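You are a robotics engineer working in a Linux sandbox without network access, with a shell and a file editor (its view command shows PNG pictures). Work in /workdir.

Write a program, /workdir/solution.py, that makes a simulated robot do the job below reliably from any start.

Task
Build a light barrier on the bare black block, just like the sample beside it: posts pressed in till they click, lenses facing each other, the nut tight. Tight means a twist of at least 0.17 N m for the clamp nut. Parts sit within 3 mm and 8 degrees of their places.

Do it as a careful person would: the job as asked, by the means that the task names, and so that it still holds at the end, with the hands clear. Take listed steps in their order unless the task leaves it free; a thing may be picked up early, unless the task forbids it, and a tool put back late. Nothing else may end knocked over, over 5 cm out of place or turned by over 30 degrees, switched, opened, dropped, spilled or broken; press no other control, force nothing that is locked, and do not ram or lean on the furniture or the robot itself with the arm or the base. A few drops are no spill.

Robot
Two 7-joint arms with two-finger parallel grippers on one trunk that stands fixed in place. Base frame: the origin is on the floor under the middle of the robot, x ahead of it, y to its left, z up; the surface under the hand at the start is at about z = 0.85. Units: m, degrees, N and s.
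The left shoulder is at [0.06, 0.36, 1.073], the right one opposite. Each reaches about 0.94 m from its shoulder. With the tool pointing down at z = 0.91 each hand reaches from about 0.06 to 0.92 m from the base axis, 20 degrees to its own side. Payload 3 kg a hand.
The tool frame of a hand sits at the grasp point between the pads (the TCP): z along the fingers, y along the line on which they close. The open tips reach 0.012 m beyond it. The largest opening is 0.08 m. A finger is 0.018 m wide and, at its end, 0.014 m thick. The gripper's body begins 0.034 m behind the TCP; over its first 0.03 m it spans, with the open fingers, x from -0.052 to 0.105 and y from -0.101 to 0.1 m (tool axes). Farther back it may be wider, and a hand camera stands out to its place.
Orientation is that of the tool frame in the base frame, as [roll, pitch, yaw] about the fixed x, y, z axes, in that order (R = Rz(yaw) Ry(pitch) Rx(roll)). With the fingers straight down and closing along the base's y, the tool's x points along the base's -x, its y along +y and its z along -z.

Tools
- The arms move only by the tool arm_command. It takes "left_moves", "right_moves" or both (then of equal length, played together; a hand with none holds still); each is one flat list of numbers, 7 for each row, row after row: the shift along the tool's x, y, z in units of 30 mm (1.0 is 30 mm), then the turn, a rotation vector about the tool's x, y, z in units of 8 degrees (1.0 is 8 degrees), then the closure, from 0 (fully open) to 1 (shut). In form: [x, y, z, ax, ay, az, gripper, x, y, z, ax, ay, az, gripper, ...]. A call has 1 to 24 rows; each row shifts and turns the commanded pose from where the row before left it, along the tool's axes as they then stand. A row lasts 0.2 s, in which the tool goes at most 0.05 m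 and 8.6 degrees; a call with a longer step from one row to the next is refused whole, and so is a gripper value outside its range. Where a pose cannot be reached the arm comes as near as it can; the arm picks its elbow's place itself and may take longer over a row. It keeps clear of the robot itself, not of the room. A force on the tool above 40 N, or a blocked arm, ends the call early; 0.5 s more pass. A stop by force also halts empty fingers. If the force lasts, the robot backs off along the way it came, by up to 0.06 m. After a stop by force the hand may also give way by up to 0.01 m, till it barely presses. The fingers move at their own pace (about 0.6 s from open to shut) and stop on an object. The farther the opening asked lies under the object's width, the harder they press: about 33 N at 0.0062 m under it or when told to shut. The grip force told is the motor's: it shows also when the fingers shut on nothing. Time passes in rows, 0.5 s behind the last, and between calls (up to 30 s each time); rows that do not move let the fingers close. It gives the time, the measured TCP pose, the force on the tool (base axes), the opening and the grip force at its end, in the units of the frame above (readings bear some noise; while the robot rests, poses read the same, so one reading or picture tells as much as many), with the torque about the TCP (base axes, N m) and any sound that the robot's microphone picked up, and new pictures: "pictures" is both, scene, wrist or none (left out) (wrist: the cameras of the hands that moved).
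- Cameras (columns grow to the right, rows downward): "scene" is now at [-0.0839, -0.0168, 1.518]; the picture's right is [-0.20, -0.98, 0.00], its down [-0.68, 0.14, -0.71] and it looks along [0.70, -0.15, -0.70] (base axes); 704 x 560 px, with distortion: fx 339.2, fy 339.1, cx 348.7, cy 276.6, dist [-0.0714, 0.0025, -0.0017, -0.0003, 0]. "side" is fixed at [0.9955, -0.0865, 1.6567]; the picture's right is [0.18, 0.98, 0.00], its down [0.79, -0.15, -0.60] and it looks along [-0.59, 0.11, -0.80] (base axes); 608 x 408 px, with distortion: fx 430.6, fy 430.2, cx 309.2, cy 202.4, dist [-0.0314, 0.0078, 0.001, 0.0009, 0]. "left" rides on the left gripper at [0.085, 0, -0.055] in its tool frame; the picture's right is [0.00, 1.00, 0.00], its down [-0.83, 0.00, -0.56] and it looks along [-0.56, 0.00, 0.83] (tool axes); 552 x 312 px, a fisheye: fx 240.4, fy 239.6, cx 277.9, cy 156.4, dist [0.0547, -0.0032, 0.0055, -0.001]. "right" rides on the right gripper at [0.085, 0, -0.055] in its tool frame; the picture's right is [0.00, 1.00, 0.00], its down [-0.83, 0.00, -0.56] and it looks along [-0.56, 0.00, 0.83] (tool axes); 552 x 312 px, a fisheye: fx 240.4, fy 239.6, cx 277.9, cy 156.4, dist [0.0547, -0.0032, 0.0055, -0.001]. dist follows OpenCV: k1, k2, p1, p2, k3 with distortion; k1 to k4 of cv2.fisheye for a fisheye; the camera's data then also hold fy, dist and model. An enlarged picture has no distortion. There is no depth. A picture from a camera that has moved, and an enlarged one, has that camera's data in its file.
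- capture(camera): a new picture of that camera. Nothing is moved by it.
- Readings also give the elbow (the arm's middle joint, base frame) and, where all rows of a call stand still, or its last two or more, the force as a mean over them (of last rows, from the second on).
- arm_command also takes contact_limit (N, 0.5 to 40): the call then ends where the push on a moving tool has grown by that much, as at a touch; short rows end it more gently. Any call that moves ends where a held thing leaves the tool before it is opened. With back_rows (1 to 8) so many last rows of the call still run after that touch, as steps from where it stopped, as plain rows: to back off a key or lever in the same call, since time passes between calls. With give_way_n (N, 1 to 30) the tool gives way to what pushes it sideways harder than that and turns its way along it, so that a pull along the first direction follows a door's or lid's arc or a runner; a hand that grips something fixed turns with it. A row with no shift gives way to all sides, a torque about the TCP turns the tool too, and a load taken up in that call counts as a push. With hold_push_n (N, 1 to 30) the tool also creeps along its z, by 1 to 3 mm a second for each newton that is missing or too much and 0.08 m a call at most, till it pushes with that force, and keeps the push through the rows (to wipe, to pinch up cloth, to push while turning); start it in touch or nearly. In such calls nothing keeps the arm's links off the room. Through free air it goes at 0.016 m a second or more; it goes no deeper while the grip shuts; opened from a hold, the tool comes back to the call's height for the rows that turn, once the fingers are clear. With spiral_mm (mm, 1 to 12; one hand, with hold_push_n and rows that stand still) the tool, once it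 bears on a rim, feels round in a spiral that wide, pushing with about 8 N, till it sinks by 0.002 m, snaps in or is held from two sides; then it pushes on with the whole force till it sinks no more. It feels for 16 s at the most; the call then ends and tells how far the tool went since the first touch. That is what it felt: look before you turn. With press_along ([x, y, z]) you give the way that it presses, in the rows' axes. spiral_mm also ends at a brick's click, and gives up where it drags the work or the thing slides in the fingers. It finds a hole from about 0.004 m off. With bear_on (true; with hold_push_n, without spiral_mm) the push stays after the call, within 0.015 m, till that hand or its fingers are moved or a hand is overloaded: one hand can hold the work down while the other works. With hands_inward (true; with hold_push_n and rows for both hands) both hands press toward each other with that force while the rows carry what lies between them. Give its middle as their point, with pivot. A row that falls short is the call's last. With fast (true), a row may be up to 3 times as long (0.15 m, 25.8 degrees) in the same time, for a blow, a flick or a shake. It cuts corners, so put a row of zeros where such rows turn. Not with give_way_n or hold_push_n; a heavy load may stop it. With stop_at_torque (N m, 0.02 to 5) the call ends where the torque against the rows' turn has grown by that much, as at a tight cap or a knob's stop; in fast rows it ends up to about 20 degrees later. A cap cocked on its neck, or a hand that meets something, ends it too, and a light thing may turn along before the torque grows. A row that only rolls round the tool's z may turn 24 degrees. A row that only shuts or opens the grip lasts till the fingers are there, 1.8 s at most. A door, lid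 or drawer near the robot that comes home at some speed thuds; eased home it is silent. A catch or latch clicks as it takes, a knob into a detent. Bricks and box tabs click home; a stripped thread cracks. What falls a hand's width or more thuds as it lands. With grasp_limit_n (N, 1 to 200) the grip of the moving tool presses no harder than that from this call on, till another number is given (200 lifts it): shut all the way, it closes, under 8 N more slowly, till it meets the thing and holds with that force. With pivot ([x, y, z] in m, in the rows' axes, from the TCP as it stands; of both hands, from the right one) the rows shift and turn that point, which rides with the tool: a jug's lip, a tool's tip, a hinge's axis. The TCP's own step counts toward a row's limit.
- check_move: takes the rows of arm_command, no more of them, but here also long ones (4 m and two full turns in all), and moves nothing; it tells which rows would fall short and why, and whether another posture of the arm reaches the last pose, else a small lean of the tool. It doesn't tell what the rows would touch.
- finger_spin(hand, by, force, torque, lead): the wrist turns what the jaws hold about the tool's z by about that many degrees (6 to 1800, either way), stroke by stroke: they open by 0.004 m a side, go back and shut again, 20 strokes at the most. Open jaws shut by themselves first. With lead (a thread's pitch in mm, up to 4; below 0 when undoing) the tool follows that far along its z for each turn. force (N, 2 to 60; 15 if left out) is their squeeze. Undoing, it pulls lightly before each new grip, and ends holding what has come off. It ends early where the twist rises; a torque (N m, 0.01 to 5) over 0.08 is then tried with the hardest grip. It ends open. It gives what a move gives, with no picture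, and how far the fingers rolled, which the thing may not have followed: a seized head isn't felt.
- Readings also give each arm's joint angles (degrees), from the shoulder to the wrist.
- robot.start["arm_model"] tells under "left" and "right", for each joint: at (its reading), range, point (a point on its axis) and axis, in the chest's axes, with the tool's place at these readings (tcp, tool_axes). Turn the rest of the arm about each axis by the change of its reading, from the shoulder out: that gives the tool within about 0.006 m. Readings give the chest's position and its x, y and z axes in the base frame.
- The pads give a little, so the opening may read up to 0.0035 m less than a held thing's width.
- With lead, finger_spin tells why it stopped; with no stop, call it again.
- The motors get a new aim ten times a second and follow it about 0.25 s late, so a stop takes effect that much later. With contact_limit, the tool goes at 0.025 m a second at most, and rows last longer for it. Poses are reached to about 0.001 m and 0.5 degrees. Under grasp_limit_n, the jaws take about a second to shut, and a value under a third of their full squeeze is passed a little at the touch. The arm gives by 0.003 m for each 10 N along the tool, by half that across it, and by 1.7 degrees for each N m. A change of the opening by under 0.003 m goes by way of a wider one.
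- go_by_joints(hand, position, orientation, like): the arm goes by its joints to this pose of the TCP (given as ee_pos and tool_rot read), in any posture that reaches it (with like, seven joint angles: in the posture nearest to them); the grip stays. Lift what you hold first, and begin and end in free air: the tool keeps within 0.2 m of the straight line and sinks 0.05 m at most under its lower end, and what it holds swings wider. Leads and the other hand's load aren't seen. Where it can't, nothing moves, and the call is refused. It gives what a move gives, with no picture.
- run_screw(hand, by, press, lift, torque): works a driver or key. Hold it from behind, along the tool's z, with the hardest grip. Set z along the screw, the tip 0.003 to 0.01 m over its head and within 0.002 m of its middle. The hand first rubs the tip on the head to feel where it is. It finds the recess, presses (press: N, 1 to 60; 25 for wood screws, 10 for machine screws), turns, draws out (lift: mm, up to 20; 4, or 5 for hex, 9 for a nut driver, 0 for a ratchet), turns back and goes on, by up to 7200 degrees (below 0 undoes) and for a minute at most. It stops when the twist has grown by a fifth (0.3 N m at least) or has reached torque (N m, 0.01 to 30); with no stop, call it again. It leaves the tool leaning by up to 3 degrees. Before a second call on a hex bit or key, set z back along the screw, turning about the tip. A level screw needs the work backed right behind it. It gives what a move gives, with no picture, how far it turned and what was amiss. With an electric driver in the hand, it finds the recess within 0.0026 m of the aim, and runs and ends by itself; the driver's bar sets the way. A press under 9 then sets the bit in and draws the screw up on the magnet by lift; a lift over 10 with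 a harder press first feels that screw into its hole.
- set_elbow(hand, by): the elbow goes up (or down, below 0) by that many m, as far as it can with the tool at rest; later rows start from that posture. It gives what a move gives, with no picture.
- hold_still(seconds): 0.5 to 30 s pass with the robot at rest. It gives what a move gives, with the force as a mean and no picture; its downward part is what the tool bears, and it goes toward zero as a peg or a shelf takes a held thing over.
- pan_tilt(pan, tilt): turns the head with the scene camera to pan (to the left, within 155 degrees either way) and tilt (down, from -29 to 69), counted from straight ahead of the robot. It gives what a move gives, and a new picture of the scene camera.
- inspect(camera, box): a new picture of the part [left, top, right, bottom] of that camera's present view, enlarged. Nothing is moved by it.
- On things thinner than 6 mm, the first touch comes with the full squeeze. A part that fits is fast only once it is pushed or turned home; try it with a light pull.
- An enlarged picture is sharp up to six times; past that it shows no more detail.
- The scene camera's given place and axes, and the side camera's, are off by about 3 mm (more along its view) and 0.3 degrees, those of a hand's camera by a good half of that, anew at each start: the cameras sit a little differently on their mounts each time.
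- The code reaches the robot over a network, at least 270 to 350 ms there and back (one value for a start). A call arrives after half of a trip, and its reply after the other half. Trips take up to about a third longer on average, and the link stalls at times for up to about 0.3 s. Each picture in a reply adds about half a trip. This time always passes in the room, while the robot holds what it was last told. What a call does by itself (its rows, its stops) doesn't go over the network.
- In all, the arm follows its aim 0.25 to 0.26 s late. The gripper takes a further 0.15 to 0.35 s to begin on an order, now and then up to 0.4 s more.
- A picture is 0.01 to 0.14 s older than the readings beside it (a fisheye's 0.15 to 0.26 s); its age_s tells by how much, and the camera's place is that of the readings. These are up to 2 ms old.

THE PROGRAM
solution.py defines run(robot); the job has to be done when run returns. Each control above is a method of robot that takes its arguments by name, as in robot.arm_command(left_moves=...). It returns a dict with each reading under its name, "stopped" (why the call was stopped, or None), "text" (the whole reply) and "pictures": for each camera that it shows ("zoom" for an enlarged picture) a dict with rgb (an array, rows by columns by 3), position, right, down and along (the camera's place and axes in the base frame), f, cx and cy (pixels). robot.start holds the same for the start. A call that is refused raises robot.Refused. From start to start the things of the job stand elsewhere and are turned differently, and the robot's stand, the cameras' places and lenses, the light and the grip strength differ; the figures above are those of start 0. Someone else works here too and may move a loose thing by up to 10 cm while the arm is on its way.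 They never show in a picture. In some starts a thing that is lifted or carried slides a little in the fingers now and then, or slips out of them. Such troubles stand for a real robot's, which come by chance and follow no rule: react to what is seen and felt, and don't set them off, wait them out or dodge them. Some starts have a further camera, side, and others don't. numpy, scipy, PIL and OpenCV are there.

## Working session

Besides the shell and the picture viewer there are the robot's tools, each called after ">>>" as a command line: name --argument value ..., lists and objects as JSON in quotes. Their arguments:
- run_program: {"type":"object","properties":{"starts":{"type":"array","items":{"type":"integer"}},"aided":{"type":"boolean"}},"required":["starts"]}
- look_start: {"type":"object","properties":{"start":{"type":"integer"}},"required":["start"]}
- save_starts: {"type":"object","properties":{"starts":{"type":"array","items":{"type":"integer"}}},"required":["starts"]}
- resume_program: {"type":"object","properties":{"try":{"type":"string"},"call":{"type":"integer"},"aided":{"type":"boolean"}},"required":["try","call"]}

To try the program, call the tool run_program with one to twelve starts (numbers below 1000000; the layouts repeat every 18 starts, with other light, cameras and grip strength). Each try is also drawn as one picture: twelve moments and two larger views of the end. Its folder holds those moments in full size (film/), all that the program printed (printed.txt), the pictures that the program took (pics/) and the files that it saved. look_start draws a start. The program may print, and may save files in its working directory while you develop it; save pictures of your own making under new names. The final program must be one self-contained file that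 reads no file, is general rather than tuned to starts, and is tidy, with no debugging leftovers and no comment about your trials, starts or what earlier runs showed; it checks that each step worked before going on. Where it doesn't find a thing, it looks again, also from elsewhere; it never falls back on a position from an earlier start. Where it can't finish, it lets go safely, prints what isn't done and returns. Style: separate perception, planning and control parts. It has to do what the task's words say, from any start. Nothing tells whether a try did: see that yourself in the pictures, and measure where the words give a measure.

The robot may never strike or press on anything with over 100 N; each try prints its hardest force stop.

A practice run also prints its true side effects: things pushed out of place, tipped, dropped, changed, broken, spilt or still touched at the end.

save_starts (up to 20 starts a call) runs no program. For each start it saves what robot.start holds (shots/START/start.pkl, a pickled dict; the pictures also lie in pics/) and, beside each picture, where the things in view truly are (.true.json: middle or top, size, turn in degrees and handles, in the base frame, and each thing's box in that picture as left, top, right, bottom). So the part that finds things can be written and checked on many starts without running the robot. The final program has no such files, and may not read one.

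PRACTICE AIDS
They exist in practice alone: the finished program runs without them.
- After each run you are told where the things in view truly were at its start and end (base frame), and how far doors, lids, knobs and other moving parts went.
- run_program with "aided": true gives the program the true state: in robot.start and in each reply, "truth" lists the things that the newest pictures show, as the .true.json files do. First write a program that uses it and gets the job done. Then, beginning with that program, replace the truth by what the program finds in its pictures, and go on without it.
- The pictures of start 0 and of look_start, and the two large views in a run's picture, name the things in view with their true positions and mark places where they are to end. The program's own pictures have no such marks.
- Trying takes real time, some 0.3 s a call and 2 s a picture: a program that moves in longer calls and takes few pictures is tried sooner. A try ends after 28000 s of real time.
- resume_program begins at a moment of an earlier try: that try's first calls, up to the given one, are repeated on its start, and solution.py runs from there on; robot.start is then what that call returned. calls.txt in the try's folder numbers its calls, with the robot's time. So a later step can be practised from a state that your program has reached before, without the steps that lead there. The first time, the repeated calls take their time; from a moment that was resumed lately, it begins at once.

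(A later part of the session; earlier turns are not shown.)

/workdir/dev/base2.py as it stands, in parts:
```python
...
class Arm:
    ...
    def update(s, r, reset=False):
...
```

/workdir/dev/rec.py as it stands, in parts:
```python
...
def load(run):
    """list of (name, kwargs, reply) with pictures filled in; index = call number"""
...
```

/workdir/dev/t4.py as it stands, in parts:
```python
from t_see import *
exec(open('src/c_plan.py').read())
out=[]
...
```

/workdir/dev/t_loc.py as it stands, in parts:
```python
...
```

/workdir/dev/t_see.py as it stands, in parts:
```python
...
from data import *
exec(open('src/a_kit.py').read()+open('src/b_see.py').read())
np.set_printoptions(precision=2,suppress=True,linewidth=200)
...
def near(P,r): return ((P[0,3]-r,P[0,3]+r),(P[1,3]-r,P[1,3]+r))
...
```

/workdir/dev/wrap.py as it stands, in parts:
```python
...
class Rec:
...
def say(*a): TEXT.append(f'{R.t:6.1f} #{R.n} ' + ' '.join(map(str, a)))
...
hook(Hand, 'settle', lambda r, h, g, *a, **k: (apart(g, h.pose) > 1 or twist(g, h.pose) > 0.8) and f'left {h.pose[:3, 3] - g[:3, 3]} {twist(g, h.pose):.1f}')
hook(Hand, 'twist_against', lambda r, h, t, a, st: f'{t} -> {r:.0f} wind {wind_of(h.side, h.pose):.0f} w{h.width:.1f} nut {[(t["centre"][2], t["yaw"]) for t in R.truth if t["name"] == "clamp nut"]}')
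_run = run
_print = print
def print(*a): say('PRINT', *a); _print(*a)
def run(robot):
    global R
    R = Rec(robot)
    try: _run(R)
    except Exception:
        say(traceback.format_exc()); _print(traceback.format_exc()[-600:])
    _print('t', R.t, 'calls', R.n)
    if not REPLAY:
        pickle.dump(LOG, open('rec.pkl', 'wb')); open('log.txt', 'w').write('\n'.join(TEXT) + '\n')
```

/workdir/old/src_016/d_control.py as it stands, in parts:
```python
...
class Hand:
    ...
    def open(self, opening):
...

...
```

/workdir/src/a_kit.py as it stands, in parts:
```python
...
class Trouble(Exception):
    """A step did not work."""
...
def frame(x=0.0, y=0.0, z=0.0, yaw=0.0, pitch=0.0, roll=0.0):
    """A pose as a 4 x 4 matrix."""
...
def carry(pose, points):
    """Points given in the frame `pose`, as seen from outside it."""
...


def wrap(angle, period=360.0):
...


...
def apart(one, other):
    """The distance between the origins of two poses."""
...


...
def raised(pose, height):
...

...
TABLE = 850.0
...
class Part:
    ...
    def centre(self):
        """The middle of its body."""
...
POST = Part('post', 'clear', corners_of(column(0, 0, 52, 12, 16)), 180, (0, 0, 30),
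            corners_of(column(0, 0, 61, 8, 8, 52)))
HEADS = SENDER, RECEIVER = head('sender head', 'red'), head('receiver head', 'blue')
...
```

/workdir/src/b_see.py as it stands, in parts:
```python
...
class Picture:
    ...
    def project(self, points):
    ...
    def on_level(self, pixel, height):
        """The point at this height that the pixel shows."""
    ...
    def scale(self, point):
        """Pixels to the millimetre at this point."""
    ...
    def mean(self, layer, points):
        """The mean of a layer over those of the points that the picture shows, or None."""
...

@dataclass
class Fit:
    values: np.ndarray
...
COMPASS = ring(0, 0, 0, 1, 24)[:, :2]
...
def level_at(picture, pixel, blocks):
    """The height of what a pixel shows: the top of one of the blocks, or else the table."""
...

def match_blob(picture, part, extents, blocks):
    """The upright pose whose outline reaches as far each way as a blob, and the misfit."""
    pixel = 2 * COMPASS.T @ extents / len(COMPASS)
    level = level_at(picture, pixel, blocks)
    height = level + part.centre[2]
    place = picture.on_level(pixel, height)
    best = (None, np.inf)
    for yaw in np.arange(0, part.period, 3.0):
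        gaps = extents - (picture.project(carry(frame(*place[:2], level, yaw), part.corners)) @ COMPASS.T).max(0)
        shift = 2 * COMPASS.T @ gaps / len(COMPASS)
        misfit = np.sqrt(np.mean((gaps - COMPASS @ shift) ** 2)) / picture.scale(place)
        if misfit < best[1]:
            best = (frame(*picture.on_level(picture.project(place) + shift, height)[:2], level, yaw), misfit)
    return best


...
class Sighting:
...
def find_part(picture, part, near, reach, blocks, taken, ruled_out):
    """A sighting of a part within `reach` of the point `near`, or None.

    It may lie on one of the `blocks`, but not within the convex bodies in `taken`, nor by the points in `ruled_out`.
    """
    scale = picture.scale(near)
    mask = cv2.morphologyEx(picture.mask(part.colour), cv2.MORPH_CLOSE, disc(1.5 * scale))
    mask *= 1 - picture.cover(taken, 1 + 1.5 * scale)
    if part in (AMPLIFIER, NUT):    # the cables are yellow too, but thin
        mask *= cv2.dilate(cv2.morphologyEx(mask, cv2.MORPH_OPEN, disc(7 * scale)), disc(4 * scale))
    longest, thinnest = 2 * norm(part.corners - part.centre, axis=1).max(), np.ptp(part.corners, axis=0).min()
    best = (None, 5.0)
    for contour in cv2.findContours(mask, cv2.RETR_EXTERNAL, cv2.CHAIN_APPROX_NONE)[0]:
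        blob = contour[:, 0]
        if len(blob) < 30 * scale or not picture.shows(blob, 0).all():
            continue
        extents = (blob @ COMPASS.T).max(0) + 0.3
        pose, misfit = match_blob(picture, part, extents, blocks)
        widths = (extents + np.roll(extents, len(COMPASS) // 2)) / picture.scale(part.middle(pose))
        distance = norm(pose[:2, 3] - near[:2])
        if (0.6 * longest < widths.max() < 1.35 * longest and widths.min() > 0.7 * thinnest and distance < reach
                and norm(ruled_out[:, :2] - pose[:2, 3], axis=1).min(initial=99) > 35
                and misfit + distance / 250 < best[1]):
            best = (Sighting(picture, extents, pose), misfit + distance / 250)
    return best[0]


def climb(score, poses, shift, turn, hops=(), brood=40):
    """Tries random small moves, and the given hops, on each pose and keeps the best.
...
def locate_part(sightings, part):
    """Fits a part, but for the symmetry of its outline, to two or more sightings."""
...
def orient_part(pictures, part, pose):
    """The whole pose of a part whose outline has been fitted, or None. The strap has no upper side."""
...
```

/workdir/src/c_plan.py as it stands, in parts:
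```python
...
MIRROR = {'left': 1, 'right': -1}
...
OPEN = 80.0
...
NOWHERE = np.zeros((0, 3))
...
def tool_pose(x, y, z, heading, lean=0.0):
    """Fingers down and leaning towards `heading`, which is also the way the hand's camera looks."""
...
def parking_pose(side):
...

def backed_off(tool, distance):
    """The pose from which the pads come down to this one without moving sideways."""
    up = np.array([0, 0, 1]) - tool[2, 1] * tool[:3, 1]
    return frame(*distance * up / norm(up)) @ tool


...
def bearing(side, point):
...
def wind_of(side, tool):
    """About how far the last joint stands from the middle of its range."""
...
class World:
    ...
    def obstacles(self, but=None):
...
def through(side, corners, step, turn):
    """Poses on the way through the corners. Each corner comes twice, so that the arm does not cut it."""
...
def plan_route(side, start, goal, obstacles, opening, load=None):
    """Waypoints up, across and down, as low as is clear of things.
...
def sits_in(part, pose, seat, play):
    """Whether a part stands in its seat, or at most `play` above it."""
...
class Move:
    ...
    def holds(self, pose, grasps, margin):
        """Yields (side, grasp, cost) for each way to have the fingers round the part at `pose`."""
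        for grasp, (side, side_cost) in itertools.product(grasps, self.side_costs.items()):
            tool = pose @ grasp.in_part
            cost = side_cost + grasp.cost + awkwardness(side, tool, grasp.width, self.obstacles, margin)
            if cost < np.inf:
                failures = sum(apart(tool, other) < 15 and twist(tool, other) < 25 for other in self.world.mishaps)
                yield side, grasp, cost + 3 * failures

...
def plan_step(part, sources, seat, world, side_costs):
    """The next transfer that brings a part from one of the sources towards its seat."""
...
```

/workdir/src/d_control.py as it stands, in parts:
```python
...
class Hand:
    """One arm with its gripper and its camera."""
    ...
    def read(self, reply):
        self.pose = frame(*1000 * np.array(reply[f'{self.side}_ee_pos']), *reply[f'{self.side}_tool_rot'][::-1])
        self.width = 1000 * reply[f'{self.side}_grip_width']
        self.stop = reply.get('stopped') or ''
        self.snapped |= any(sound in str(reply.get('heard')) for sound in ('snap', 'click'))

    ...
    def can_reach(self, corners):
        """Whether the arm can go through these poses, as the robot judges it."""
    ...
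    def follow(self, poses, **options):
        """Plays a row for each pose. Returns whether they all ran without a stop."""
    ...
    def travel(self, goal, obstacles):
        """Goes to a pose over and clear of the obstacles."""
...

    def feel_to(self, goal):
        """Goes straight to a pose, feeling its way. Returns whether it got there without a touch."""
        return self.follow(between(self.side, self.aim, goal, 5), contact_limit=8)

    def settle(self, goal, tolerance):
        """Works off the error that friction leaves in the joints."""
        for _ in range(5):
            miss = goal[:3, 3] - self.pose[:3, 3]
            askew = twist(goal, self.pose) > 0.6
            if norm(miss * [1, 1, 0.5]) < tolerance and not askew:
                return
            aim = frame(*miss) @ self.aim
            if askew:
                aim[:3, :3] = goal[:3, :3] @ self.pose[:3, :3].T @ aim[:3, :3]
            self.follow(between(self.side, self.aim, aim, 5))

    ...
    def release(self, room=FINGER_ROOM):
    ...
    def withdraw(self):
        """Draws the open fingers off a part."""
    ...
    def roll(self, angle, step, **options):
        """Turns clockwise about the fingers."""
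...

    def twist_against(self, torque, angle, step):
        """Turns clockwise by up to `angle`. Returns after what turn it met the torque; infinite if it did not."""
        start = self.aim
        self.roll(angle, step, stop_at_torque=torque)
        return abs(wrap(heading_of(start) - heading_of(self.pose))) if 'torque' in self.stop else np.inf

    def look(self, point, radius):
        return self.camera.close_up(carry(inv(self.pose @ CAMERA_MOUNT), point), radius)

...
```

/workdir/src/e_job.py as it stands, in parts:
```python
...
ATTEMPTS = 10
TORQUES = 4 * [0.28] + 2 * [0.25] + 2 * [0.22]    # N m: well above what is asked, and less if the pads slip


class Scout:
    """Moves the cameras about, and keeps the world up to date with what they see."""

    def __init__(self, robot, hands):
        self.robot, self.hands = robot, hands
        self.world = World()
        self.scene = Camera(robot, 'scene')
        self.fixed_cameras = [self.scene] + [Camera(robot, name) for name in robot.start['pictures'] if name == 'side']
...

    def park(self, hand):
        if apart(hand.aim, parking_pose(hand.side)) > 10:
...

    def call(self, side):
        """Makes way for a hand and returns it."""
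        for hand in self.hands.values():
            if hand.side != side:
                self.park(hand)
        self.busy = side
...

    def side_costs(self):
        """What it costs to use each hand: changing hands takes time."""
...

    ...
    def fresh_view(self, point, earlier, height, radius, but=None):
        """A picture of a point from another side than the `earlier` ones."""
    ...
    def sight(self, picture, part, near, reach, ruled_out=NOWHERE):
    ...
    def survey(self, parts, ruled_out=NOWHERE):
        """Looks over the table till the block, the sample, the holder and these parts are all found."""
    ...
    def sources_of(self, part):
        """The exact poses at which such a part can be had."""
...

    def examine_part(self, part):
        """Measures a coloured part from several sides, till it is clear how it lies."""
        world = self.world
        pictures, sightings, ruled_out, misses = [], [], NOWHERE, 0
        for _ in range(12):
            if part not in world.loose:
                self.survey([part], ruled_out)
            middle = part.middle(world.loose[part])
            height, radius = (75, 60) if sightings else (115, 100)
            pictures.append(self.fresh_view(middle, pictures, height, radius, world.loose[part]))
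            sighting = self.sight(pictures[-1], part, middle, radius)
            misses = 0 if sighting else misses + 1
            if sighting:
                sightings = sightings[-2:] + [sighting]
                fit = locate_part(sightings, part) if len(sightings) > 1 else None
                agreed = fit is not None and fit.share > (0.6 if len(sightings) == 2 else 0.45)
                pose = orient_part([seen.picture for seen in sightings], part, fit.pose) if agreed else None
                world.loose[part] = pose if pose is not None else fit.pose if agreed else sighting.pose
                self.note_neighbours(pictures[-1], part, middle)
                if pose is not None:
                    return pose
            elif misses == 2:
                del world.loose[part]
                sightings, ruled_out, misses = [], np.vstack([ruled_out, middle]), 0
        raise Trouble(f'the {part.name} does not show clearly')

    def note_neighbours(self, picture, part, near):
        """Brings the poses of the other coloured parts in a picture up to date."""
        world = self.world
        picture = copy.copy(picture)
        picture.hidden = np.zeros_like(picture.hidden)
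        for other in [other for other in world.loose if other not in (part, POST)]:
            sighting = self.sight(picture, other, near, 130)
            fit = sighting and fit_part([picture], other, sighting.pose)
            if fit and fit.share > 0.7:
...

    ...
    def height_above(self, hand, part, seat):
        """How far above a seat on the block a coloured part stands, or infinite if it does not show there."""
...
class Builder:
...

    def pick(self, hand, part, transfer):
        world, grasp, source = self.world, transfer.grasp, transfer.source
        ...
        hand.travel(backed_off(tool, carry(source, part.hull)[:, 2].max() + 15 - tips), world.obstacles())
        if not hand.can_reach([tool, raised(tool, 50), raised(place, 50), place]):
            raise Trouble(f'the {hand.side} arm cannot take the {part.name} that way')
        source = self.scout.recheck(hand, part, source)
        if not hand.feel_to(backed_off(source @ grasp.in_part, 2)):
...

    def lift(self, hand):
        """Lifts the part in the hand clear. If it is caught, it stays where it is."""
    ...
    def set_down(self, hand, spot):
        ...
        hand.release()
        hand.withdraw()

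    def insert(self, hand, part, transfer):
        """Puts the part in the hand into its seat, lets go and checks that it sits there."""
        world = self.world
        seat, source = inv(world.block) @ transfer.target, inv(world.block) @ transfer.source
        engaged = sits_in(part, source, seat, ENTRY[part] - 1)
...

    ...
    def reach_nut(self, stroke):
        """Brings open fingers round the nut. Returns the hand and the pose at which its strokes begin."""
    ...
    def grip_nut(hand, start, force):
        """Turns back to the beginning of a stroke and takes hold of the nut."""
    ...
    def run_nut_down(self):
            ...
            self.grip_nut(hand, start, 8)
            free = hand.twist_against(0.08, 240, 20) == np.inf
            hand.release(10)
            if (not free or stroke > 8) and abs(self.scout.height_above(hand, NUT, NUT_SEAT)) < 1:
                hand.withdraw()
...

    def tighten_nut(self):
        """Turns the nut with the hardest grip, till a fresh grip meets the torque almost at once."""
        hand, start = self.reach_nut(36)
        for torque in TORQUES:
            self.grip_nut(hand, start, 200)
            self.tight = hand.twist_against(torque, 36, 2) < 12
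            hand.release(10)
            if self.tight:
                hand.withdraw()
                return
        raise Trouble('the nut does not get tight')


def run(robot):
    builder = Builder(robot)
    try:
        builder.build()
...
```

```bash
cd /workdir && cat > dev/sub.py <<'E'
def sub(f,a,b,n=1):
    f='/workdir/src/'+f if '/' not in f else f
    s=open(f).read(); assert s.count(a)>=1,(f,a); assert n==0 or s.count(a)==n,(f,a,s.count(a)); open(f,'w').write(s.replace(a,b))
def cut(f,a,b,new):
    """replace from the start of a up to the start of b"""
    f='/workdir/src/'+f if '/' not in f else f
    s=open(f).read(); assert s.count(a)==1,(f,a,s.count(a)); i=s.index(a); j=s.index(b,i+1); open(f,'w').write(s[:i]+new+s[j:])
E
cd dev && python3 - <<'E'
from sub import *
# blobs may also lie at the height where the part is believed to be
cut('b_see.py','def match_blob(','@dataclass\nclass Sighting','''def match_blob(picture, part, extents, level):
    """The upright pose, on this level, whose outline reaches as far each way as a blob, and the misfit."""
    height = level + part.centre[2]
    place = picture.on_level(2 * COMPASS.T @ extents / len(COMPASS), height)
    best = (None, np.inf)
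    for yaw in np.arange(0, part.period, 3.0):
        gaps = extents - (picture.project(carry(frame(*place[:2], level, yaw), part.corners)) @ COMPASS.T).max(0)
        shift = 2 * COMPASS.T @ gaps / len(COMPASS)
        misfit = np.sqrt(np.mean((gaps - COMPASS @ shift) ** 2)) / picture.scale(place)
        if misfit < best[1]:
            best = (frame(*picture.on_level(picture.project(place) + shift, height)[:2], level, yaw), misfit)
    return best


''')
cut('b_see.py','        extents = (blob @ COMPASS.T).max(0) + 0.3','    return best[0]\n\n\ndef climb','''        extents = (blob @ COMPASS.T).max(0) + 0.3
        for level in {level_at(picture, blob.mean(0), blocks), max(near[2] - part.centre[2], TABLE)}:
            pose, misfit = match_blob(picture, part, extents, level)
            widths = (extents + np.roll(extents, len(COMPASS) // 2)) / picture.scale(part.middle(pose))
            distance = norm(pose[:2, 3] - near[:2])
            if (0.6 * longest < widths.max() < 1.35 * longest and widths.min() > 0.7 * thinnest and distance < reach
                    and norm(ruled_out[:, :2] - pose[:2, 3], axis=1).min(initial=99) > 35
                    and misfit + distance / 250 < best[1]):
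                best = (Sighting(picture, extents, pose), misfit + distance / 250)
''')
sub('b_see.py','''    It may lie on one of the `blocks`, but not within the convex bodies in `taken`, nor by the points in `ruled_out`.
''','''    It may lie as high as `near` or on one of the `blocks`, but not within the convex bodies in
    `taken`, nor by the points in `ruled_out`.
''')
sub('c_plan.py','''def backed_off(''','''def ready_pose(side):
    return tool_pose(630, 150 * MIRROR[side], TABLE + 230, 0)


def easy_posture(side, tool):
    """Rough joint angles for a pose with the fingers down, with the elbow straight up."""
    return [-MIRROR[side] * bearing(side, tool[:3, 3]), 10, 0, 100, 0, 70, wind_of(side, tool) - 45]


def backed_off(''')
sub('c_plan.py','cost + 3 * failures','cost + 4 * failures ** 2')
sub('d_control.py','''        self.stop = reply.get('stopped') or \'\'
''','''        self.cramped = abs(reply[f'{self.side}_joint angles'][2]) > 75
        self.stop = reply.get('stopped') or \'\'
''')
sub('d_control.py','''    def feel_to(''','''    def unfold(self):
        """Goes by the joints, high over the table, into the posture from which the work begins."""
        goal = ready_pose(self.side)
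        self.read(self.robot.go_by_joints(
            hand=self.side, position=(goal[:3, 3] / 1000).tolist(), like=list(map(float, easy_posture(self.side, goal))),
            orientation=Rotation.from_matrix(goal[:3, :3]).as_euler('xyz', degrees=True).tolist()))
        self.aim = self.pose if self.stop else goal

    def feel_to(''')
cut('d_control.py','    def twist_against(','    def look(','''    def twist_against(self, torque, angle, step):
        """Turns clockwise by up to `angle`. Returns whether it met the torque."""
        self.roll(angle, step, stop_at_torque=torque)
        return 'torque' in self.stop

''')
cut('e_job.py','TORQUES =','\n\n\nclass Scout',"TORQUES = 3 * [0.28] + 2 * [0.25] + 5 * [0.22]    # N m: well above what is asked, and less if the pads slip")
cut('e_job.py','    def park(self, hand):','    def side_costs(','''    def park(self):
        for hand in self.hands.values():
            if apart(hand.aim, parking_pose(hand.side)) > 10:
                hand.travel(parking_pose(hand.side), self.world.obstacles())
        self.busy = None

    def call(self, side):
        """Returns a hand, with its arm in an easy posture and the other arm out of the way."""
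        hand = self.hands[side]
        if side != self.busy or hand.cramped:
            self.park()
            hand.unfold()
            self.busy = side
        return hand

''')
sub('e_job.py','''        for hand in self.hands.values():
            self.park(hand)
        self.scene.full_view''','''        self.park()
        self.scene.full_view''')
cut('e_job.py','    def examine_part(self, part):','    def note_neighbours(','''    def examine_part(self, part):
        """The exact pose of a coloured part. If it is not where it should be, it is searched for."""
        world = self.world
        ruled_out = NOWHERE
        for _ in range(4):
            if part not in world.loose:
                self.survey([part], ruled_out)
            if self.measure_part(part):
                return world.loose[part]
            ruled_out = np.vstack([ruled_out, part.middle(world.loose.pop(part))])
        raise Trouble(f'the {part.name} does not show clearly')

    def measure_part(self, part):
        """Looks at a coloured part from several sides. Returns whether it has become clear how it lies."""
        world = self.world
        pictures, sightings, misses = [], [], 0
        while len(pictures) < 8 and misses < 2:
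            middle = part.middle(world.loose[part])
            height, radius = (75, 60) if sightings else (115, 100)
            pictures.append(self.fresh_view(middle, pictures, height, radius, world.loose[part]))
            sighting = self.sight(pictures[-1], part, middle, radius)
            misses = 0 if sighting else misses + 1
            if sighting:
                sightings = sightings[-2:] + [sighting]
                fit = locate_part(sightings, part) if len(sightings) > 1 else None
                agreed = fit is not None and fit.share > 0.8 - 0.045 * len(pictures)
                pose = orient_part([seen.picture for seen in sightings], part, fit.pose) if agreed else None
                world.loose[part] = pose if pose is not None else fit.pose if agreed else sighting.pose
                self.note_neighbours(pictures[-1], part, middle)
                if pose is not None:
                    return True
        return False

''')
cut('e_job.py','        for _ in range(5):\n            sources','    def pick(','''        for _ in range(6):
            sources = scout.sources_of(part)
            if part is not POST and sits_in(part, inv(world.block) @ sources[0], rest, 1.5):
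                break
            transfer = plan_step(part, sources, world.block @ rest, world, scout.side_costs())
            hand = scout.call(transfer.side)
            self.pick(hand, part, transfer)
            if not transfer.final:
                self.lift(hand)
                self.set_down(hand, transfer.target)
                continue
            self.insert(hand, part, transfer)
            # A post has clicked. A head is looked at anew, from the sides that show its lens.
            if part is POST or part not in HEADS and abs(scout.height_above(hand, part, inv(world.block) @ transfer.target)) < 2.5:
                break
        else:
            raise Trouble(f'the {part.name} cannot be held in a way that suits its seat')
        world.loose.pop(part, None)
        world.mounted.append((part, seat))

''')
sub('e_job.py','''        hand.withdraw()
        if part is not POST:
            if abs(self.scout.height_above(hand, part, seat)) > 2.5:
                raise Trouble(f'the {part.name} is not seen in its seat')
            del world.loose[part]
''','''        hand.withdraw()
''')
sub('e_job.py','"""Puts the part in the hand into its seat, lets go and checks that it sits there."""','"""Presses the part in the hand into its seat and lets go."""')
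sub('e_job.py','''        if not hand.can_reach([tool, raised(tool, 50), raised(place, 50), place]):
''','''        if not hand.can_reach([tool, raised(tool, 50), raised(place, 50), place]):
            self.scout.park()
''')
sub('e_job.py',"free = hand.twist_against(0.08, 240, 20) == np.inf","met = hand.twist_against(0.08, 240, 20)")
sub('e_job.py',"if (not free or stroke > 8) and","if (met or stroke > 8) and")
cut('e_job.py','    def tighten_nut(','\n\ndef run(robot)','''    def tighten_nut(self):
        """Turns the nut with the hardest grip, till two grips have met the torque."""
        hand, start = self.reach_nut(36)
        met = 0
        for torque in TORQUES:
            self.grip_nut(hand, start, 200)
            met += hand.twist_against(torque, 36, 1.5)
            hand.release(10)
            if met == 2:
                self.tight = True
                hand.withdraw()
                return
        raise Trouble('the nut does not get tight')
''')
sub('/workdir/dev/wrap.py',"f'{t} -> {r:.0f} wind","f'{t} -> {r:d} wind")
sub('/workdir/dev/wrap.py',"_run = run\n",'''SIMDROPS = {}
_travel = Hand.travel
def sim_travel(h, goal, obstacles):
    part = h.load and h.load[0]
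    if part and SIMDROPS.get(part, 0) > 0 and apart(h.aim, goal) > 60:
        SIMDROPS[part] -= 1
        corners = plan_route(h.side, h.aim, goal, obstacles, max(h.width, h.opening), h.load)
        poses = through(h.side, corners, 25, 8)[1:-1]
        n = int(SIMRNG.uniform(0.15, 0.95) * len(poses)) + 1
        h.follow(poses[:n])
        lost = (part, h.pose @ h.load[1]); h.load = None; h.opening = min(h.width + 14, OPEN)
        h.follow(poses[n:n + 2] or [h.aim]); h.lost = lost
        say('SIMDROP', part.name, lost[1][:3, 3])
        raise Trouble(f'the {part.name} slipped out of the fingers')
    return _travel(h, goal, obstacles)
Hand.travel = sim_travel
SIMRNG = None
def sim_plan(robot):
    global SIMRNG
    SIMRNG = np.random.default_rng(int(robot.start['pictures']['scene']['rgb'].sum()) % 100000)
    SIMDROPS.update(SIMWANTED)
SIMWANTED = {}
_run = run
''')
sub('/workdir/dev/wrap.py',"    R = Rec(robot)\n","    sim_plan(robot); R = Rec(robot)\n")
E
cd /workdir; cat > mk.sh <<'E'
#!/bin/sh
# ./mk.sh = final; ./mk.sh dev ['{POST: 1}'] = with logging [and drops by opening the fingers]
cd /workdir; cat src/a_kit.py src/b_see.py src/c_plan.py src/d_control.py src/e_job.py > solution.py
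[ "$1" = dev ] && cat dev/wrap.py >> solution.py
[ -n "$2" ] && echo "SIMWANTED = $2" >> solution.py
python3 -m py_compile solution.py && wc -l solution.py; rm -rf __pycache__
E
./mk.sh dev '{POST: 1, SENDER: 1, RECEIVER: 1}'; cd dev; timeout 500 python3 t_loc.py | cut -c1-150 | head -8; grep -n "world.take\|def take" ../src/*
```

```text
2292 solution.py
start11 red t90  | 0.88 ?? [1.6, 1.0] | 0.95 ?? [0.5, 0.5] | 0.90 e1.0 t89 m1.0 | 0.87 e0.9 t90 m1.0 1.6s
start11 blue t0  | 0.96 ?? [1.0, 1.0] | 0.87 ?? [1.0, 1.0] | 0.83 ?? [1.0, 1.0] | 0.88 e0.4 t0 m1.0 1.5s
start11 yellow t0  | 0.99 e0.5 t1 m2.0 | 0.87 e0.4 t1 m2.0 | 0.91 e0.3 t0 m2.0 | 0.88 e0.4 t1 m3.0 1.1s
start11 brass t180  | 0.62 ?? [2.0, 1.7] | 0.79 e0.9 t169 m1.0 | 0.88 e0.9 t176 m1.0 | 0.81 e1.0 t176 m1.0 1.9s
start12 red t90  | 0.78 e0.9 t89 m1.4 | 0.89 e0.9 t89 m1.7 | 0.87 e0.6 t90 m1.4 | 0.82 e0.7 t89 m2.1 1.6s
start12 yellow t0  | 0.81 e0.7 t1 m2.0 | 0.88 e0.7 t1 m2.0 | 0.87 e0.8 t0 m2.0 | 0.85 e0.7 t0 m3.0 1.1s
start13 red t90  | 0.89 e0.7 t92 m1.3 | 0.88 e1.0 t90 m2.0 | 0.89 e1.1 t89 m1.5 | 0.90 e0.8 t90 m2.4 1.6s
start13 blue t0  | 0.71 e0.3 t1 m1.7 | 0.84 e0.2 t0 m1.5 | 0.87 ?? [1.8, 1.0] | 0.77 e0.3 t0 m2.4 1.6s
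../src/c_plan.py:187:    def take(self, part, pose):
../src/e_job.py:110:    def take_stock(self):
../src/e_job.py:429:        world.take(part, source)
```

>>> run_program --starts '[0,1,5,7,8,11,12,13]' --aided true

```text
start 0: the program ran to its end; ended at 1442 s after 636 calls; force stops 1, the hardest at 40 N; side effects: none; picture: runs/022_start0/film.png
truly, at the start (base frame, m): barrier block middle [0.491, 0.044, 0.884], turned -136.0 degrees; sender head middle [0.521, -0.072, 0.86], turned -3.0 degrees; receiver head middle [0.731, -0.104, 0.86], turned 8.0 degrees; fibre amplifier middle [0.297, 0.101, 0.859], turned -91.0 degrees; clamp strap middle [0.351, 0.044, 0.854], turned -20.0 degrees; acrylic post middle [0.607, -0.013, 0.888], turned -45.0 degrees; acrylic post middle [0.641, -0.046, 0.888], turned -45.0 degrees; clamp nut middle [0.453, -0.08, 0.857], turned -53.0 degrees; controller power switch middle [0.664, 0.382, 0.973], turned to 18.0 degrees (shut -18.0, open 18.0); zero button middle [0.732, 0.308, 0.959], slid to -0.0 (shut 0.0, open 0.003); bulb test button middle [0.778, 0.262, 0.959], slid to -0.0 (shut 0.0, open 0.003); seat cable plug middle [0.665, 0.266, 0.878], turned -45.0 degrees; gate cable plug middle [0.618, 0.314, 0.878], turned -45.0 degrees; holder cable plug middle [0.713, 0.218, 0.878], turned -45.0 degrees; post holder middle [0.624, -0.03, 0.86], turned -45.0 degrees; sample barrier middle [0.389, 0.215, 0.9], turned -58.0 degrees
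truly, at the end (base frame, m): barrier block middle [0.49, 0.044, 0.884], turned -136.0 degrees; sender head middle [0.532, 0.053, 0.94], turned -136.0 degrees; receiver head middle [0.479, 0.003, 0.94], turned 44.0 degrees; fibre amplifier middle [0.496, 0.074, 0.887], turned -135.0 degrees; clamp strap middle [0.463, 0.043, 0.9], turned -136.0 degrees; acrylic post middle [0.477, 0.001, 0.909], turned 44.0 degrees; acrylic post middle [0.535, 0.056, 0.909], turned 44.0 degrees; clamp nut middle [0.466, 0.045, 0.912], turned -56.0 degrees; sample barrier middle [0.389, 0.215, 0.9], turned -58.0 degrees; controller power switch middle [0.664, 0.382, 0.973], turned to 18.0 degrees (shut -18.0, open 18.0); gate cable plug middle [0.618, 0.314, 0.878], turned -45.0 degrees; zero button middle [0.732, 0.308, 0.959], slid to -0.0 (shut 0.0, open 0.003); seat cable plug middle [0.665, 0.266, 0.878], turned -45.0 degrees
truly, parts that move: controller power switch turns from -18 (shut) to 18 (open) degrees: 18 at the start, 18 to 18 on the way, 18 at the end; zero button slides from 0 (shut) to 3 (open) mm: -0 at the start, -0 to -0 on the way, -0 at the end; bulb test button slides from 0 (shut) to 3 (open) mm: -0 at the start, -0 to -0 on the way, -0 at the end; sprung fixture plate slides from 0 (shut) to 4 (open) mm: -0 at the start, -0 to -0 on the way, -0 at the end
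Trying again: the fingers met something on their way to the clamp strap.
Trying again: the post slipped out of the fingers.
Trying again: the post slipped out of the fingers.
Trying again: the fingers did not close on the post.
Trying again: the post does not go into its seat.
Trying again: the post does not go into its seat.
Trying again: the sender head slipped out of the fingers.
Trying again: the receiver head slipped out of the fingers.
The light barrier is built.
t 1441.7 calls 636

start 1: the program ran to its end; ended at 852 s after 429 calls; force stops 0; side effects: none; picture: runs/022_start1/film.png
truly, at the start (base frame, m): barrier block middle [0.512, 0.095, 0.884], turned -46.0 degrees; sender head middle [0.372, 0.059, 0.86], turned -31.0 degrees; receiver head middle [0.617, 0.017, 0.86], turned 53.0 degrees; fibre amplifier middle [0.391, 0.144, 0.859], turned -169.0 degrees; clamp strap middle [0.683, -0.108, 0.854], turned 94.0 degrees; acrylic post middle [0.694, 0.039, 0.888], turned -28.0 degrees; acrylic post middle [0.737, 0.016, 0.888], turned -28.0 degrees; clamp nut middle [0.572, -0.034, 0.857], turned -136.0 degrees; controller power switch middle [0.699, 0.417, 0.973], turned to 18.0 degrees (shut -18.0, open 18.0); zero button middle [0.767, 0.343, 0.959], slid to -0.0 (shut 0.0, open 0.003); bulb test button middle [0.813, 0.297, 0.959], slid to -0.0 (shut 0.0, open 0.003); seat cable plug middle [0.701, 0.302, 0.878], turned -45.0 degrees; gate cable plug middle [0.653, 0.349, 0.878], turned -45.0 degrees; holder cable plug middle [0.748, 0.254, 0.878], turned -45.0 degrees; sample barrier middle [0.457, 0.263, 0.9], turned -22.0 degrees; post holder middle [0.715, 0.028, 0.86], turned -28.0 degrees
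truly, at the end (base frame, m): barrier block middle [0.512, 0.094, 0.884], turned -47.0 degrees; sender head middle [0.503, 0.136, 0.94], turned -47.0 degrees; receiver head middle [0.552, 0.082, 0.94], turned 133.0 degrees; fibre amplifier middle [0.481, 0.1, 0.887], turned -47.0 degrees; clamp strap middle [0.512, 0.066, 0.9], turned -47.0 degrees; acrylic post middle [0.501, 0.138, 0.909], turned -47.0 degrees; acrylic post middle [0.555, 0.08, 0.909], turned -47.0 degrees; clamp nut middle [0.51, 0.069, 0.912], turned -128.0 degrees; sample barrier middle [0.457, 0.263, 0.9], turned -22.0 degrees; controller power switch middle [0.699, 0.417, 0.973], turned to 18.0 degrees (shut -18.0, open 18.0); gate cable plug middle [0.653, 0.349, 0.878], turned -45.0 degrees
truly, parts that move: controller power switch turns from -18 (shut) to 18 (open) degrees: 18 at the start, 18 to 18 on the way, 18 at the end; zero button slides from 0 (shut) to 3 (open) mm: -0 at the start, -0 to -0 on the way, -0 at the end; bulb test button slides from 0 (shut) to 3 (open) mm: -0 at the start, -0 to -0 on the way, -0 at the end
Trying again: the post slipped out of the fingers.
Trying again: the sender head slipped out of the fingers.
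Trying again: the receiver head slipped out of the fingers.
The light barrier is built.
t 852.1 calls 429

start 5: the program ran to its end; ended at 794 s after 324 calls; force stops 0; side effects: none; picture: runs/022_start5/film.png
truly, at the start (base frame, m): barrier block middle [0.535, 0.15, 0.884], turned -52.0 degrees; sender head middle [0.407, 0.031, 0.86], turned -29.0 degrees; receiver head middle [0.437, 0.074, 0.86], turned -18.0 degrees; fibre amplifier middle [0.324, 0.134, 0.859], turned -58.0 degrees; clamp strap middle [0.294, 0.185, 0.854], turned 36.0 degrees; acrylic post middle [0.652, 0.049, 0.888], turned -21.0 degrees; acrylic post middle [0.696, 0.032, 0.888], turned -21.0 degrees; clamp nut middle [0.489, -0.018, 0.857], turned -177.0 degrees; controller power switch middle [0.664, 0.452, 0.973], turned to 18.0 degrees (shut -18.0, open 18.0); zero button middle [0.732, 0.378, 0.959], slid to -0.0 (shut 0.0, open 0.003); gate cable plug middle [0.618, 0.384, 0.878], turned -45.0 degrees; post holder middle [0.674, 0.041, 0.86], turned -21.0 degrees; bulb test button middle [0.778, 0.332, 0.959], slid to -0.0 (shut 0.0, open 0.003); seat cable plug middle [0.665, 0.337, 0.878], turned -45.0 degrees; holder cable plug middle [0.713, 0.289, 0.878], turned -45.0 degrees; sample barrier middle [0.394, 0.26, 0.9], turned -37.0 degrees
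truly, at the end (base frame, m): barrier block middle [0.535, 0.15, 0.884], turned -52.0 degrees; sender head middle [0.407, 0.031, 0.86], turned -29.0 degrees; receiver head middle [0.437, 0.074, 0.86], turned -18.0 degrees; fibre amplifier middle [0.506, 0.158, 0.887], turned -52.0 degrees; clamp strap middle [0.534, 0.123, 0.9], turned -52.0 degrees; acrylic post middle [0.652, 0.049, 0.888], turned -22.0 degrees; acrylic post middle [0.528, 0.195, 0.91], turned -52.0 degrees; clamp nut middle [0.532, 0.125, 0.912], turned -164.0 degrees; sample barrier middle [0.394, 0.26, 0.9], turned -37.0 degrees; controller power switch middle [0.664, 0.452, 0.973], turned to 18.0 degrees (shut -18.0, open 18.0); gate cable plug middle [0.618, 0.384, 0.878], turned -45.0 degrees; seat cable plug middle [0.665, 0.337, 0.878], turned -45.0 degrees; zero button middle [0.732, 0.378, 0.959], slid to -0.0 (shut 0.0, open 0.003)
truly, parts that move: controller power switch turns from -18 (shut) to 18 (open) degrees: 18 at the start, 18 to 18 on the way, 18 at the end; zero button slides from 0 (shut) to 3 (open) mm: -0 at the start, -0 to -0 on the way, -0 at the end; bulb test button slides from 0 (shut) to 3 (open) mm: -0 at the start, -0 to -0 on the way, -0 at the end
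Trying again: the post slipped out of the fingers.
Trying again: the fingers met something on their way to the post.
Trying again: there is no way to take hold of the post.
Trying again: there is no way to take hold of the post.
Trying again: the fingers met something on their way to the post.
Trying again: the fingers met something on their way to the post.
Trying again: there is no way to take hold of the post.
Trying again: there is no way to take hold of the post.
Trying again: there is no way to take hold of the post.
Giving up: the fingers did not close on the post.
Not done: the post is not in its place; the post is not in its place; the sender head is not in its place; the receiver head is not in its place; the nut is not tight.
t 794.0 calls 324

start 7: the program ran to its end; ended at 938 s after 465 calls; force stops 0; side effects: none; picture: runs/022_start7/film.png
truly, at the start (base frame, m): barrier block middle [0.703, 0.102, 0.884], turned -49.0 degrees; sender head middle [0.855, -0.048, 0.86], turned -126.0 degrees; receiver head middle [0.801, -0.157, 0.86], turned -99.0 degrees; fibre amplifier middle [0.581, -0.073, 0.859], turned 169.0 degrees; clamp strap middle [0.533, 0.027, 0.854], turned -154.0 degrees; acrylic post middle [0.692, -0.094, 0.888], turned -15.0 degrees; acrylic post middle [0.739, -0.106, 0.888], turned -15.0 degrees; clamp nut middle [0.644, 0.033, 0.857], turned 144.0 degrees; sample barrier middle [0.522, 0.193, 0.9], turned -22.0 degrees; gate cable plug middle [0.759, 0.314, 0.878], turned -45.0 degrees; controller power switch middle [0.805, 0.382, 0.973], turned to 18.0 degrees (shut -18.0, open 18.0); post holder middle [0.715, -0.1, 0.86], turned -15.0 degrees; seat cable plug middle [0.807, 0.266,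 0.878], turned -45.0 degrees; zero button middle [0.873, 0.308, 0.959], slid to -0.0 (shut 0.0, open 0.003)
truly, at the end (base frame, m): barrier block middle [0.703, 0.102, 0.884], turned -49.0 degrees; sender head middle [0.695, 0.144, 0.94], turned -49.0 degrees; receiver head middle [0.743, 0.089, 0.94], turned 131.0 degrees; fibre amplifier middle [0.673, 0.108, 0.887], turned -49.0 degrees; clamp strap middle [0.703, 0.075, 0.9], turned -50.0 degrees; acrylic post middle [0.693, 0.147, 0.909], turned -49.0 degrees; acrylic post middle [0.745, 0.086, 0.909], turned -49.0 degrees; clamp nut middle [0.7, 0.077, 0.912], turned 128.0 degrees; sample barrier middle [0.522, 0.193, 0.9], turned -22.0 degrees
truly, parts that move: controller power switch turns from -18 (shut) to 18 (open) degrees: 18 at the start, 18 to 18 on the way, 18 at the end; zero button slides from 0 (shut) to 3 (open) mm: -0 at the start, -0 to -0 on the way, -0 at the end; bulb test button slides from 0 (shut) to 3 (open) mm: -0 at the start, -0 to -0 on the way, -0 at the end; black torch switch slides from 0 (shut) to 7 (open) mm: -0 at the start, -0 to -0 on the way, -0 at the end; sprung fixture plate slides from 0 (shut) to 4 (open) mm: -0 at the start, -0 to -0 on the way, -0 at the end
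Trying again: the post slipped out of the fingers.
Trying again: the sender head slipped out of the fingers.
Trying again: the receiver head slipped out of the fingers.
Trying again: the receiver head has to be taken hold of anew.
The light barrier is built.
t 937.7 calls 465

start 8: the program ran to its end; ended at 778 s after 332 calls; force stops 0; side effects: none; picture: runs/022_start8/film.png
truly, at the start (base frame, m): barrier block middle [0.54, 0.165, 0.884], turned -57.0 degrees; sender head middle [0.384, 0.101, 0.86], turned 102.0 degrees; receiver head middle [0.416, 0.133, 0.86], turned -172.0 degrees; fibre amplifier middle [0.497, -0.006, 0.859], turned 94.0 degrees; clamp strap middle [0.658, -0.027, 0.854], turned -140.0 degrees; acrylic post middle [0.61, 0.067, 0.888], turned -50.0 degrees; acrylic post middle [0.641, 0.03, 0.888], turned -50.0 degrees; clamp nut middle [0.455, 0.099, 0.857], turned -164.0 degrees; post holder middle [0.626, 0.048, 0.86], turned -50.0 degrees; sample barrier middle [0.344, 0.218, 0.9], turned -36.0 degrees; controller power switch middle [0.664, 0.452, 0.973], turned to 18.0 degrees (shut -18.0, open 18.0); gate cable plug middle [0.618, 0.384, 0.878], turned -45.0 degrees; zero button middle [0.732, 0.378, 0.959], slid to -0.0 (shut 0.0, open 0.003); seat cable plug middle [0.665, 0.337, 0.878], turned -45.0 degrees; bulb test button middle [0.778, 0.332, 0.959], slid to -0.0 (shut 0.0, open 0.003); holder cable plug middle [0.713, 0.289, 0.878], turned -45.0 degrees
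truly, at the end (base frame, m): barrier block middle [0.539, 0.165, 0.884], turned -57.0 degrees; sender head middle [0.384, 0.101, 0.86], turned 102.0 degrees; receiver head middle [0.416, 0.133, 0.86], turned -172.0 degrees; fibre amplifier middle [0.511, 0.176, 0.887], turned -57.0 degrees; clamp strap middle [0.535, 0.138, 0.9], turned -58.0 degrees; acrylic post middle [0.61, 0.067, 0.888], turned -50.0 degrees; acrylic post middle [0.445, 0.33, 0.856], turned -8.0 degrees; clamp nut middle [0.533, 0.141, 0.912], turned -150.0 degrees; sample barrier middle [0.344, 0.218, 0.9], turned -36.0 degrees; controller power switch middle [0.664, 0.452, 0.973], turned to 18.0 degrees (shut -18.0, open 18.0); gate cable plug middle [0.618, 0.384, 0.878], turned -45.0 degrees; seat cable plug middle [0.665, 0.337, 0.878], turned -45.0 degrees; zero button middle [0.732, 0.378, 0.959], slid to -0.0 (shut 0.0, open 0.003)
truly, parts that move: controller power switch turns from -18 (shut) to 18 (open) degrees: 18 at the start, 18 to 18 on the way, 18 at the end; zero button slides from 0 (shut) to 3 (open) mm: -0 at the start, -0 to -0 on the way, -0 at the end; bulb test button slides from 0 (shut) to 3 (open) mm: -0 at the start, -0 to -0 on the way, -0 at the end
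Trying again: the post slipped out of the fingers.
Trying again: the fingers did not close on the post.
Trying again: there is no way to take hold of the post.
Trying again: there is no way to take hold of the post.
Trying again: there is no way to take hold of the post.
Trying again: there is no way to take hold of the post.
Trying again: there is no way to take hold of the post.
Trying again: there is no way to take hold of the post.
Trying again: there is no way to take hold of the post.
Giving up: there is no way to take hold of the post.
Not done: the post is not in its place; the post is not in its place; the sender head is not in its place; the receiver head is not in its place; the nut is not tight.
t 777.5 calls 332

start 11: the program ran to its end; ended at 829 s after 327 calls; force stops 0; side effects: none; picture: runs/022_start11/film.png
truly, at the start (base frame, m): barrier block middle [0.534, 0.114, 0.884], turned 139.0 degrees; sender head middle [0.601, 0.025, 0.86], turned 69.0 degrees; receiver head middle [0.504, -0.159, 0.86], turned -92.0 degrees; fibre amplifier middle [0.385, 0.073, 0.859], turned 153.0 degrees; clamp strap middle [0.282, 0.067, 0.854], turned -24.0 degrees; acrylic post middle [0.622, -0.063, 0.888], turned -50.0 degrees; acrylic post middle [0.653, -0.1, 0.888], turned -50.0 degrees; clamp nut middle [0.526, -0.041, 0.857], turned -52.0 degrees; controller power switch middle [0.664, 0.381, 0.973], turned to 18.0 degrees (shut -18.0, open 18.0); zero button middle [0.732, 0.308, 0.959], slid to -0.0 (shut 0.0, open 0.003); bulb test button middle [0.778, 0.262, 0.959], slid to -0.0 (shut 0.0, open 0.003); gate cable plug middle [0.618, 0.314, 0.878], turned -45.0 degrees; seat cable plug middle [0.665, 0.266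, 0.878], turned -45.0 degrees; holder cable plug middle [0.713, 0.218, 0.878], turned -45.0 degrees; sample barrier middle [0.42, 0.239, 0.9], turned -35.0 degrees; post holder middle [0.637, -0.081, 0.86], turned -50.0 degrees
truly, at the end (base frame, m): barrier block middle [0.534, 0.114, 0.884], turned 139.0 degrees; sender head middle [0.601, 0.025, 0.86], turned 69.0 degrees; receiver head middle [0.504, -0.159, 0.86], turned -92.0 degrees; fibre amplifier middle [0.564, 0.111, 0.887], turned 139.0 degrees; clamp strap middle [0.531, 0.141, 0.9], turned 139.0 degrees; acrylic post middle [0.531, 0.096, 0.889], turned 139.0 degrees; acrylic post middle [0.653, -0.099, 0.888], turned -51.0 degrees; clamp nut middle [0.533, 0.139, 0.912], turned -33.0 degrees; sample barrier middle [0.42, 0.239, 0.9], turned -35.0 degrees; controller power switch middle [0.664, 0.381, 0.973], turned to 18.0 degrees (shut -18.0, open 18.0); gate cable plug middle [0.618, 0.314, 0.878], turned -45.0 degrees; zero button middle [0.732, 0.308, 0.959], slid to -0.0 (shut 0.0, open 0.003); seat cable plug middle [0.665, 0.266, 0.878], turned -45.0 degrees
truly, parts that move: controller power switch turns from -18 (shut) to 18 (open) degrees: 18 at the start, 18 to 18 on the way, 18 at the end; zero button slides from 0 (shut) to 3 (open) mm: -0 at the start, -0 to -0 on the way, -0 at the end; bulb test button slides from 0 (shut) to 3 (open) mm: -0 at the start, -0 to -0 on the way, -0 at the end
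Trying again: the post slipped out of the fingers.
Trying again: there is no way to take hold of the post.
Trying again: there is no way to take hold of the post.
Trying again: there is no way to take hold of the post.
Trying again: there is no way to take hold of the post.
Trying again: there is no way to take hold of the post.
Trying again: there is no way to take hold of the post.
Trying again: there is no way to take hold of the post.
Trying again: there is no way to take hold of the post.
Giving up: there is no way to take hold of the post.
Not done: the post is not in its place; the post is not in its place; the sender head is not in its place; the receiver head is not in its place; the nut is not tight.
t 829.1 calls 327

start 12: the program ran to its end; ended at 1638 s after 837 calls; force stops 0; side effects: none; picture: runs/022_start12/film.png
truly, at the start (base frame, m): barrier block middle [0.56, 0.132, 0.884], turned -52.0 degrees; sender head middle [0.535, -0.03, 0.86], turned -67.0 degrees; receiver head middle [0.412, 0.201, 0.86], turned -161.0 degrees; fibre amplifier middle [0.429, 0.108, 0.859], turned -128.0 degrees; clamp strap middle [0.463, 0.038, 0.854], turned 148.0 degrees; acrylic post middle [0.608, -0.002, 0.888], turned -9.0 degrees; acrylic post middle [0.655, -0.009, 0.888], turned -9.0 degrees; clamp nut middle [0.496, 0.073, 0.857], turned 78.0 degrees; controller power switch middle [0.699, 0.417, 0.973], turned to 18.0 degrees (shut -18.0, open 18.0); zero button middle [0.767, 0.343, 0.959], slid to -0.0 (shut 0.0, open 0.003); post holder middle [0.631, -0.006, 0.86], turned -9.0 degrees; gate cable plug middle [0.653, 0.349, 0.878], turned -45.0 degrees; sample barrier middle [0.47, 0.264, 0.9], turned -46.0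 degrees; seat cable plug middle [0.701, 0.301, 0.878], turned -45.0 degrees; bulb test button middle [0.813, 0.297, 0.959], slid to -0.0 (shut 0.0, open 0.003); holder cable plug middle [0.748, 0.253, 0.878], turned -45.0 degrees
truly, at the end (base frame, m): barrier block middle [0.562, 0.131, 0.884], turned -55.0 degrees; sender head middle [0.535, -0.03, 0.86], turned -67.0 degrees; receiver head middle [0.412, 0.201, 0.86], turned -161.0 degrees; fibre amplifier middle [0.533, 0.141, 0.887], turned -55.0 degrees; clamp strap middle [0.559, 0.104, 0.9], turned -55.0 degrees; acrylic post middle [0.46, 0.133, 0.858], turned 120.0 degrees; acrylic post middle [0.655, -0.009, 0.888], turned -9.0 degrees; clamp nut middle [0.557, 0.107, 0.912], turned 67.0 degrees; sample barrier middle [0.47, 0.264, 0.9], turned -46.0 degrees; controller power switch middle [0.699, 0.417, 0.973], turned to 18.0 degrees (shut -18.0, open 18.0); gate cable plug middle [0.653, 0.349, 0.878], turned -45.0 degrees
truly, parts that move: controller power switch turns from -18 (shut) to 18 (open) degrees: 18 at the start, 18 to 18 on the way, 18 at the end; zero button slides from 0 (shut) to 3 (open) mm: -0 at the start, -0 to -0 on the way, -0 at the end; bulb test button slides from 0 (shut) to 3 (open) mm: -0 at the start, -0 to -0 on the way, -0 at the end
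Trying again: the clamp strap is not where it was.
Trying again: the post slipped out of the fingers.
Trying again: the post does not go into its seat.
Trying again: the post does not go into its seat.
Trying again: the post does not go into its seat.
Trying again: the post does not go into its seat.
Trying again: the post does not go into its seat.
Trying again: the post does not go into its seat.
Trying again: the post does not go into its seat.
Trying again: the post does not go into its seat.
Giving up: the post does not go into its seat.
Not done: the post is not in its place; the post is not in its place; the sender head is not in its place; the receiver head is not in its place; the nut is not tight.
t 1638.1 calls 837

start 13: the program ran to its end; ended at 971 s after 356 calls; force stops 0; side effects: none; picture: runs/022_start13/film.png
truly, at the start (base frame, m): barrier block middle [0.55, 0.09, 0.884], turned -31.0 degrees; sender head middle [0.433, 0.07, 0.86], turned 167.0 degrees; receiver head middle [0.506, -0.133, 0.86], turned 156.0 degrees; fibre amplifier middle [0.388, -0.028, 0.859], turned -119.0 degrees; clamp strap middle [0.312, 0.096, 0.854], turned 46.0 degrees; acrylic post middle [0.546, -0.062, 0.888], turned -68.0 degrees; acrylic post middle [0.563, -0.106, 0.888], turned -68.0 degrees; clamp nut middle [0.602, -0.014, 0.857], turned -116.0 degrees; controller power switch middle [0.664, 0.382, 0.973], turned to 18.0 degrees (shut -18.0, open 18.0); zero button middle [0.732, 0.308, 0.959], slid to -0.0 (shut 0.0, open 0.003); gate cable plug middle [0.618, 0.314, 0.878], turned -45.0 degrees; bulb test button middle [0.778, 0.262, 0.959], slid to -0.0 (shut 0.0, open 0.003); seat cable plug middle [0.665, 0.266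, 0.878], turned -45.0 degrees; post holder middle [0.554, -0.084, 0.86], turned -68.0 degrees; holder cable plug middle [0.713, 0.218, 0.878], turned -45.0 degrees; sample barrier middle [0.384, 0.191, 0.9], turned -33.0 degrees
truly, at the end (base frame, m): barrier block middle [0.549, 0.089, 0.884], turned -33.0 degrees; sender head middle [0.433, 0.07, 0.86], turned 167.0 degrees; receiver head middle [0.564, -0.191, 0.86], turned 146.0 degrees; fibre amplifier middle [0.519, 0.087, 0.887], turned -32.0 degrees; clamp strap middle [0.556, 0.063, 0.9], turned -33.0 degrees; acrylic post middle [0.546, -0.063, 0.888], turned -69.0 degrees; acrylic post middle [0.46, 0.154, 0.858], turned 150.0 degrees; clamp nut middle [0.553, 0.065, 0.912], turned -118.0 degrees; controller power switch middle [0.664, 0.382, 0.973], turned to 18.0 degrees (shut -18.0, open 18.0); sample barrier middle [0.384, 0.191, 0.9], turned -33.0 degrees; gate cable plug middle [0.618, 0.314, 0.878], turned -45.0 degrees; zero button middle [0.732, 0.308, 0.959], slid to -0.0 (shut 0.0, open 0.003); seat cable plug middle [0.665, 0.266, 0.878], turned -45.0 degrees
truly, parts that move: controller power switch turns from -18 (shut) to 18 (open) degrees: 18 at the start, 18 to 18 on the way, 18 at the end; zero button slides from 0 (shut) to 3 (open) mm: -0 at the start, -0 to -0 on the way, -0 at the end; bulb test button slides from 0 (shut) to 3 (open) mm: -0 at the start, -0 to -0 on the way, -0 at the end
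Trying again: the left hand did not get to where it should.
Trying again: the post slipped out of the fingers.
Trying again: there is no way to take hold of the post.
Trying again: there is no way to take hold of the post.
Trying again: there is no way to take hold of the post.
Trying again: there is no way to take hold of the post.
Trying again: there is no way to take hold of the post.
Trying again: there is no way to take hold of the post.
Trying again: there is no way to take hold of the post.
Trying again: there is no way to take hold of the post.
Giving up: there is no way to take hold of the post.
Not done: the post is not in its place; the post is not in its place; the sender head is not in its place; the receiver head is not in its place; the nut is not tight.
t 970.2 calls 356
```

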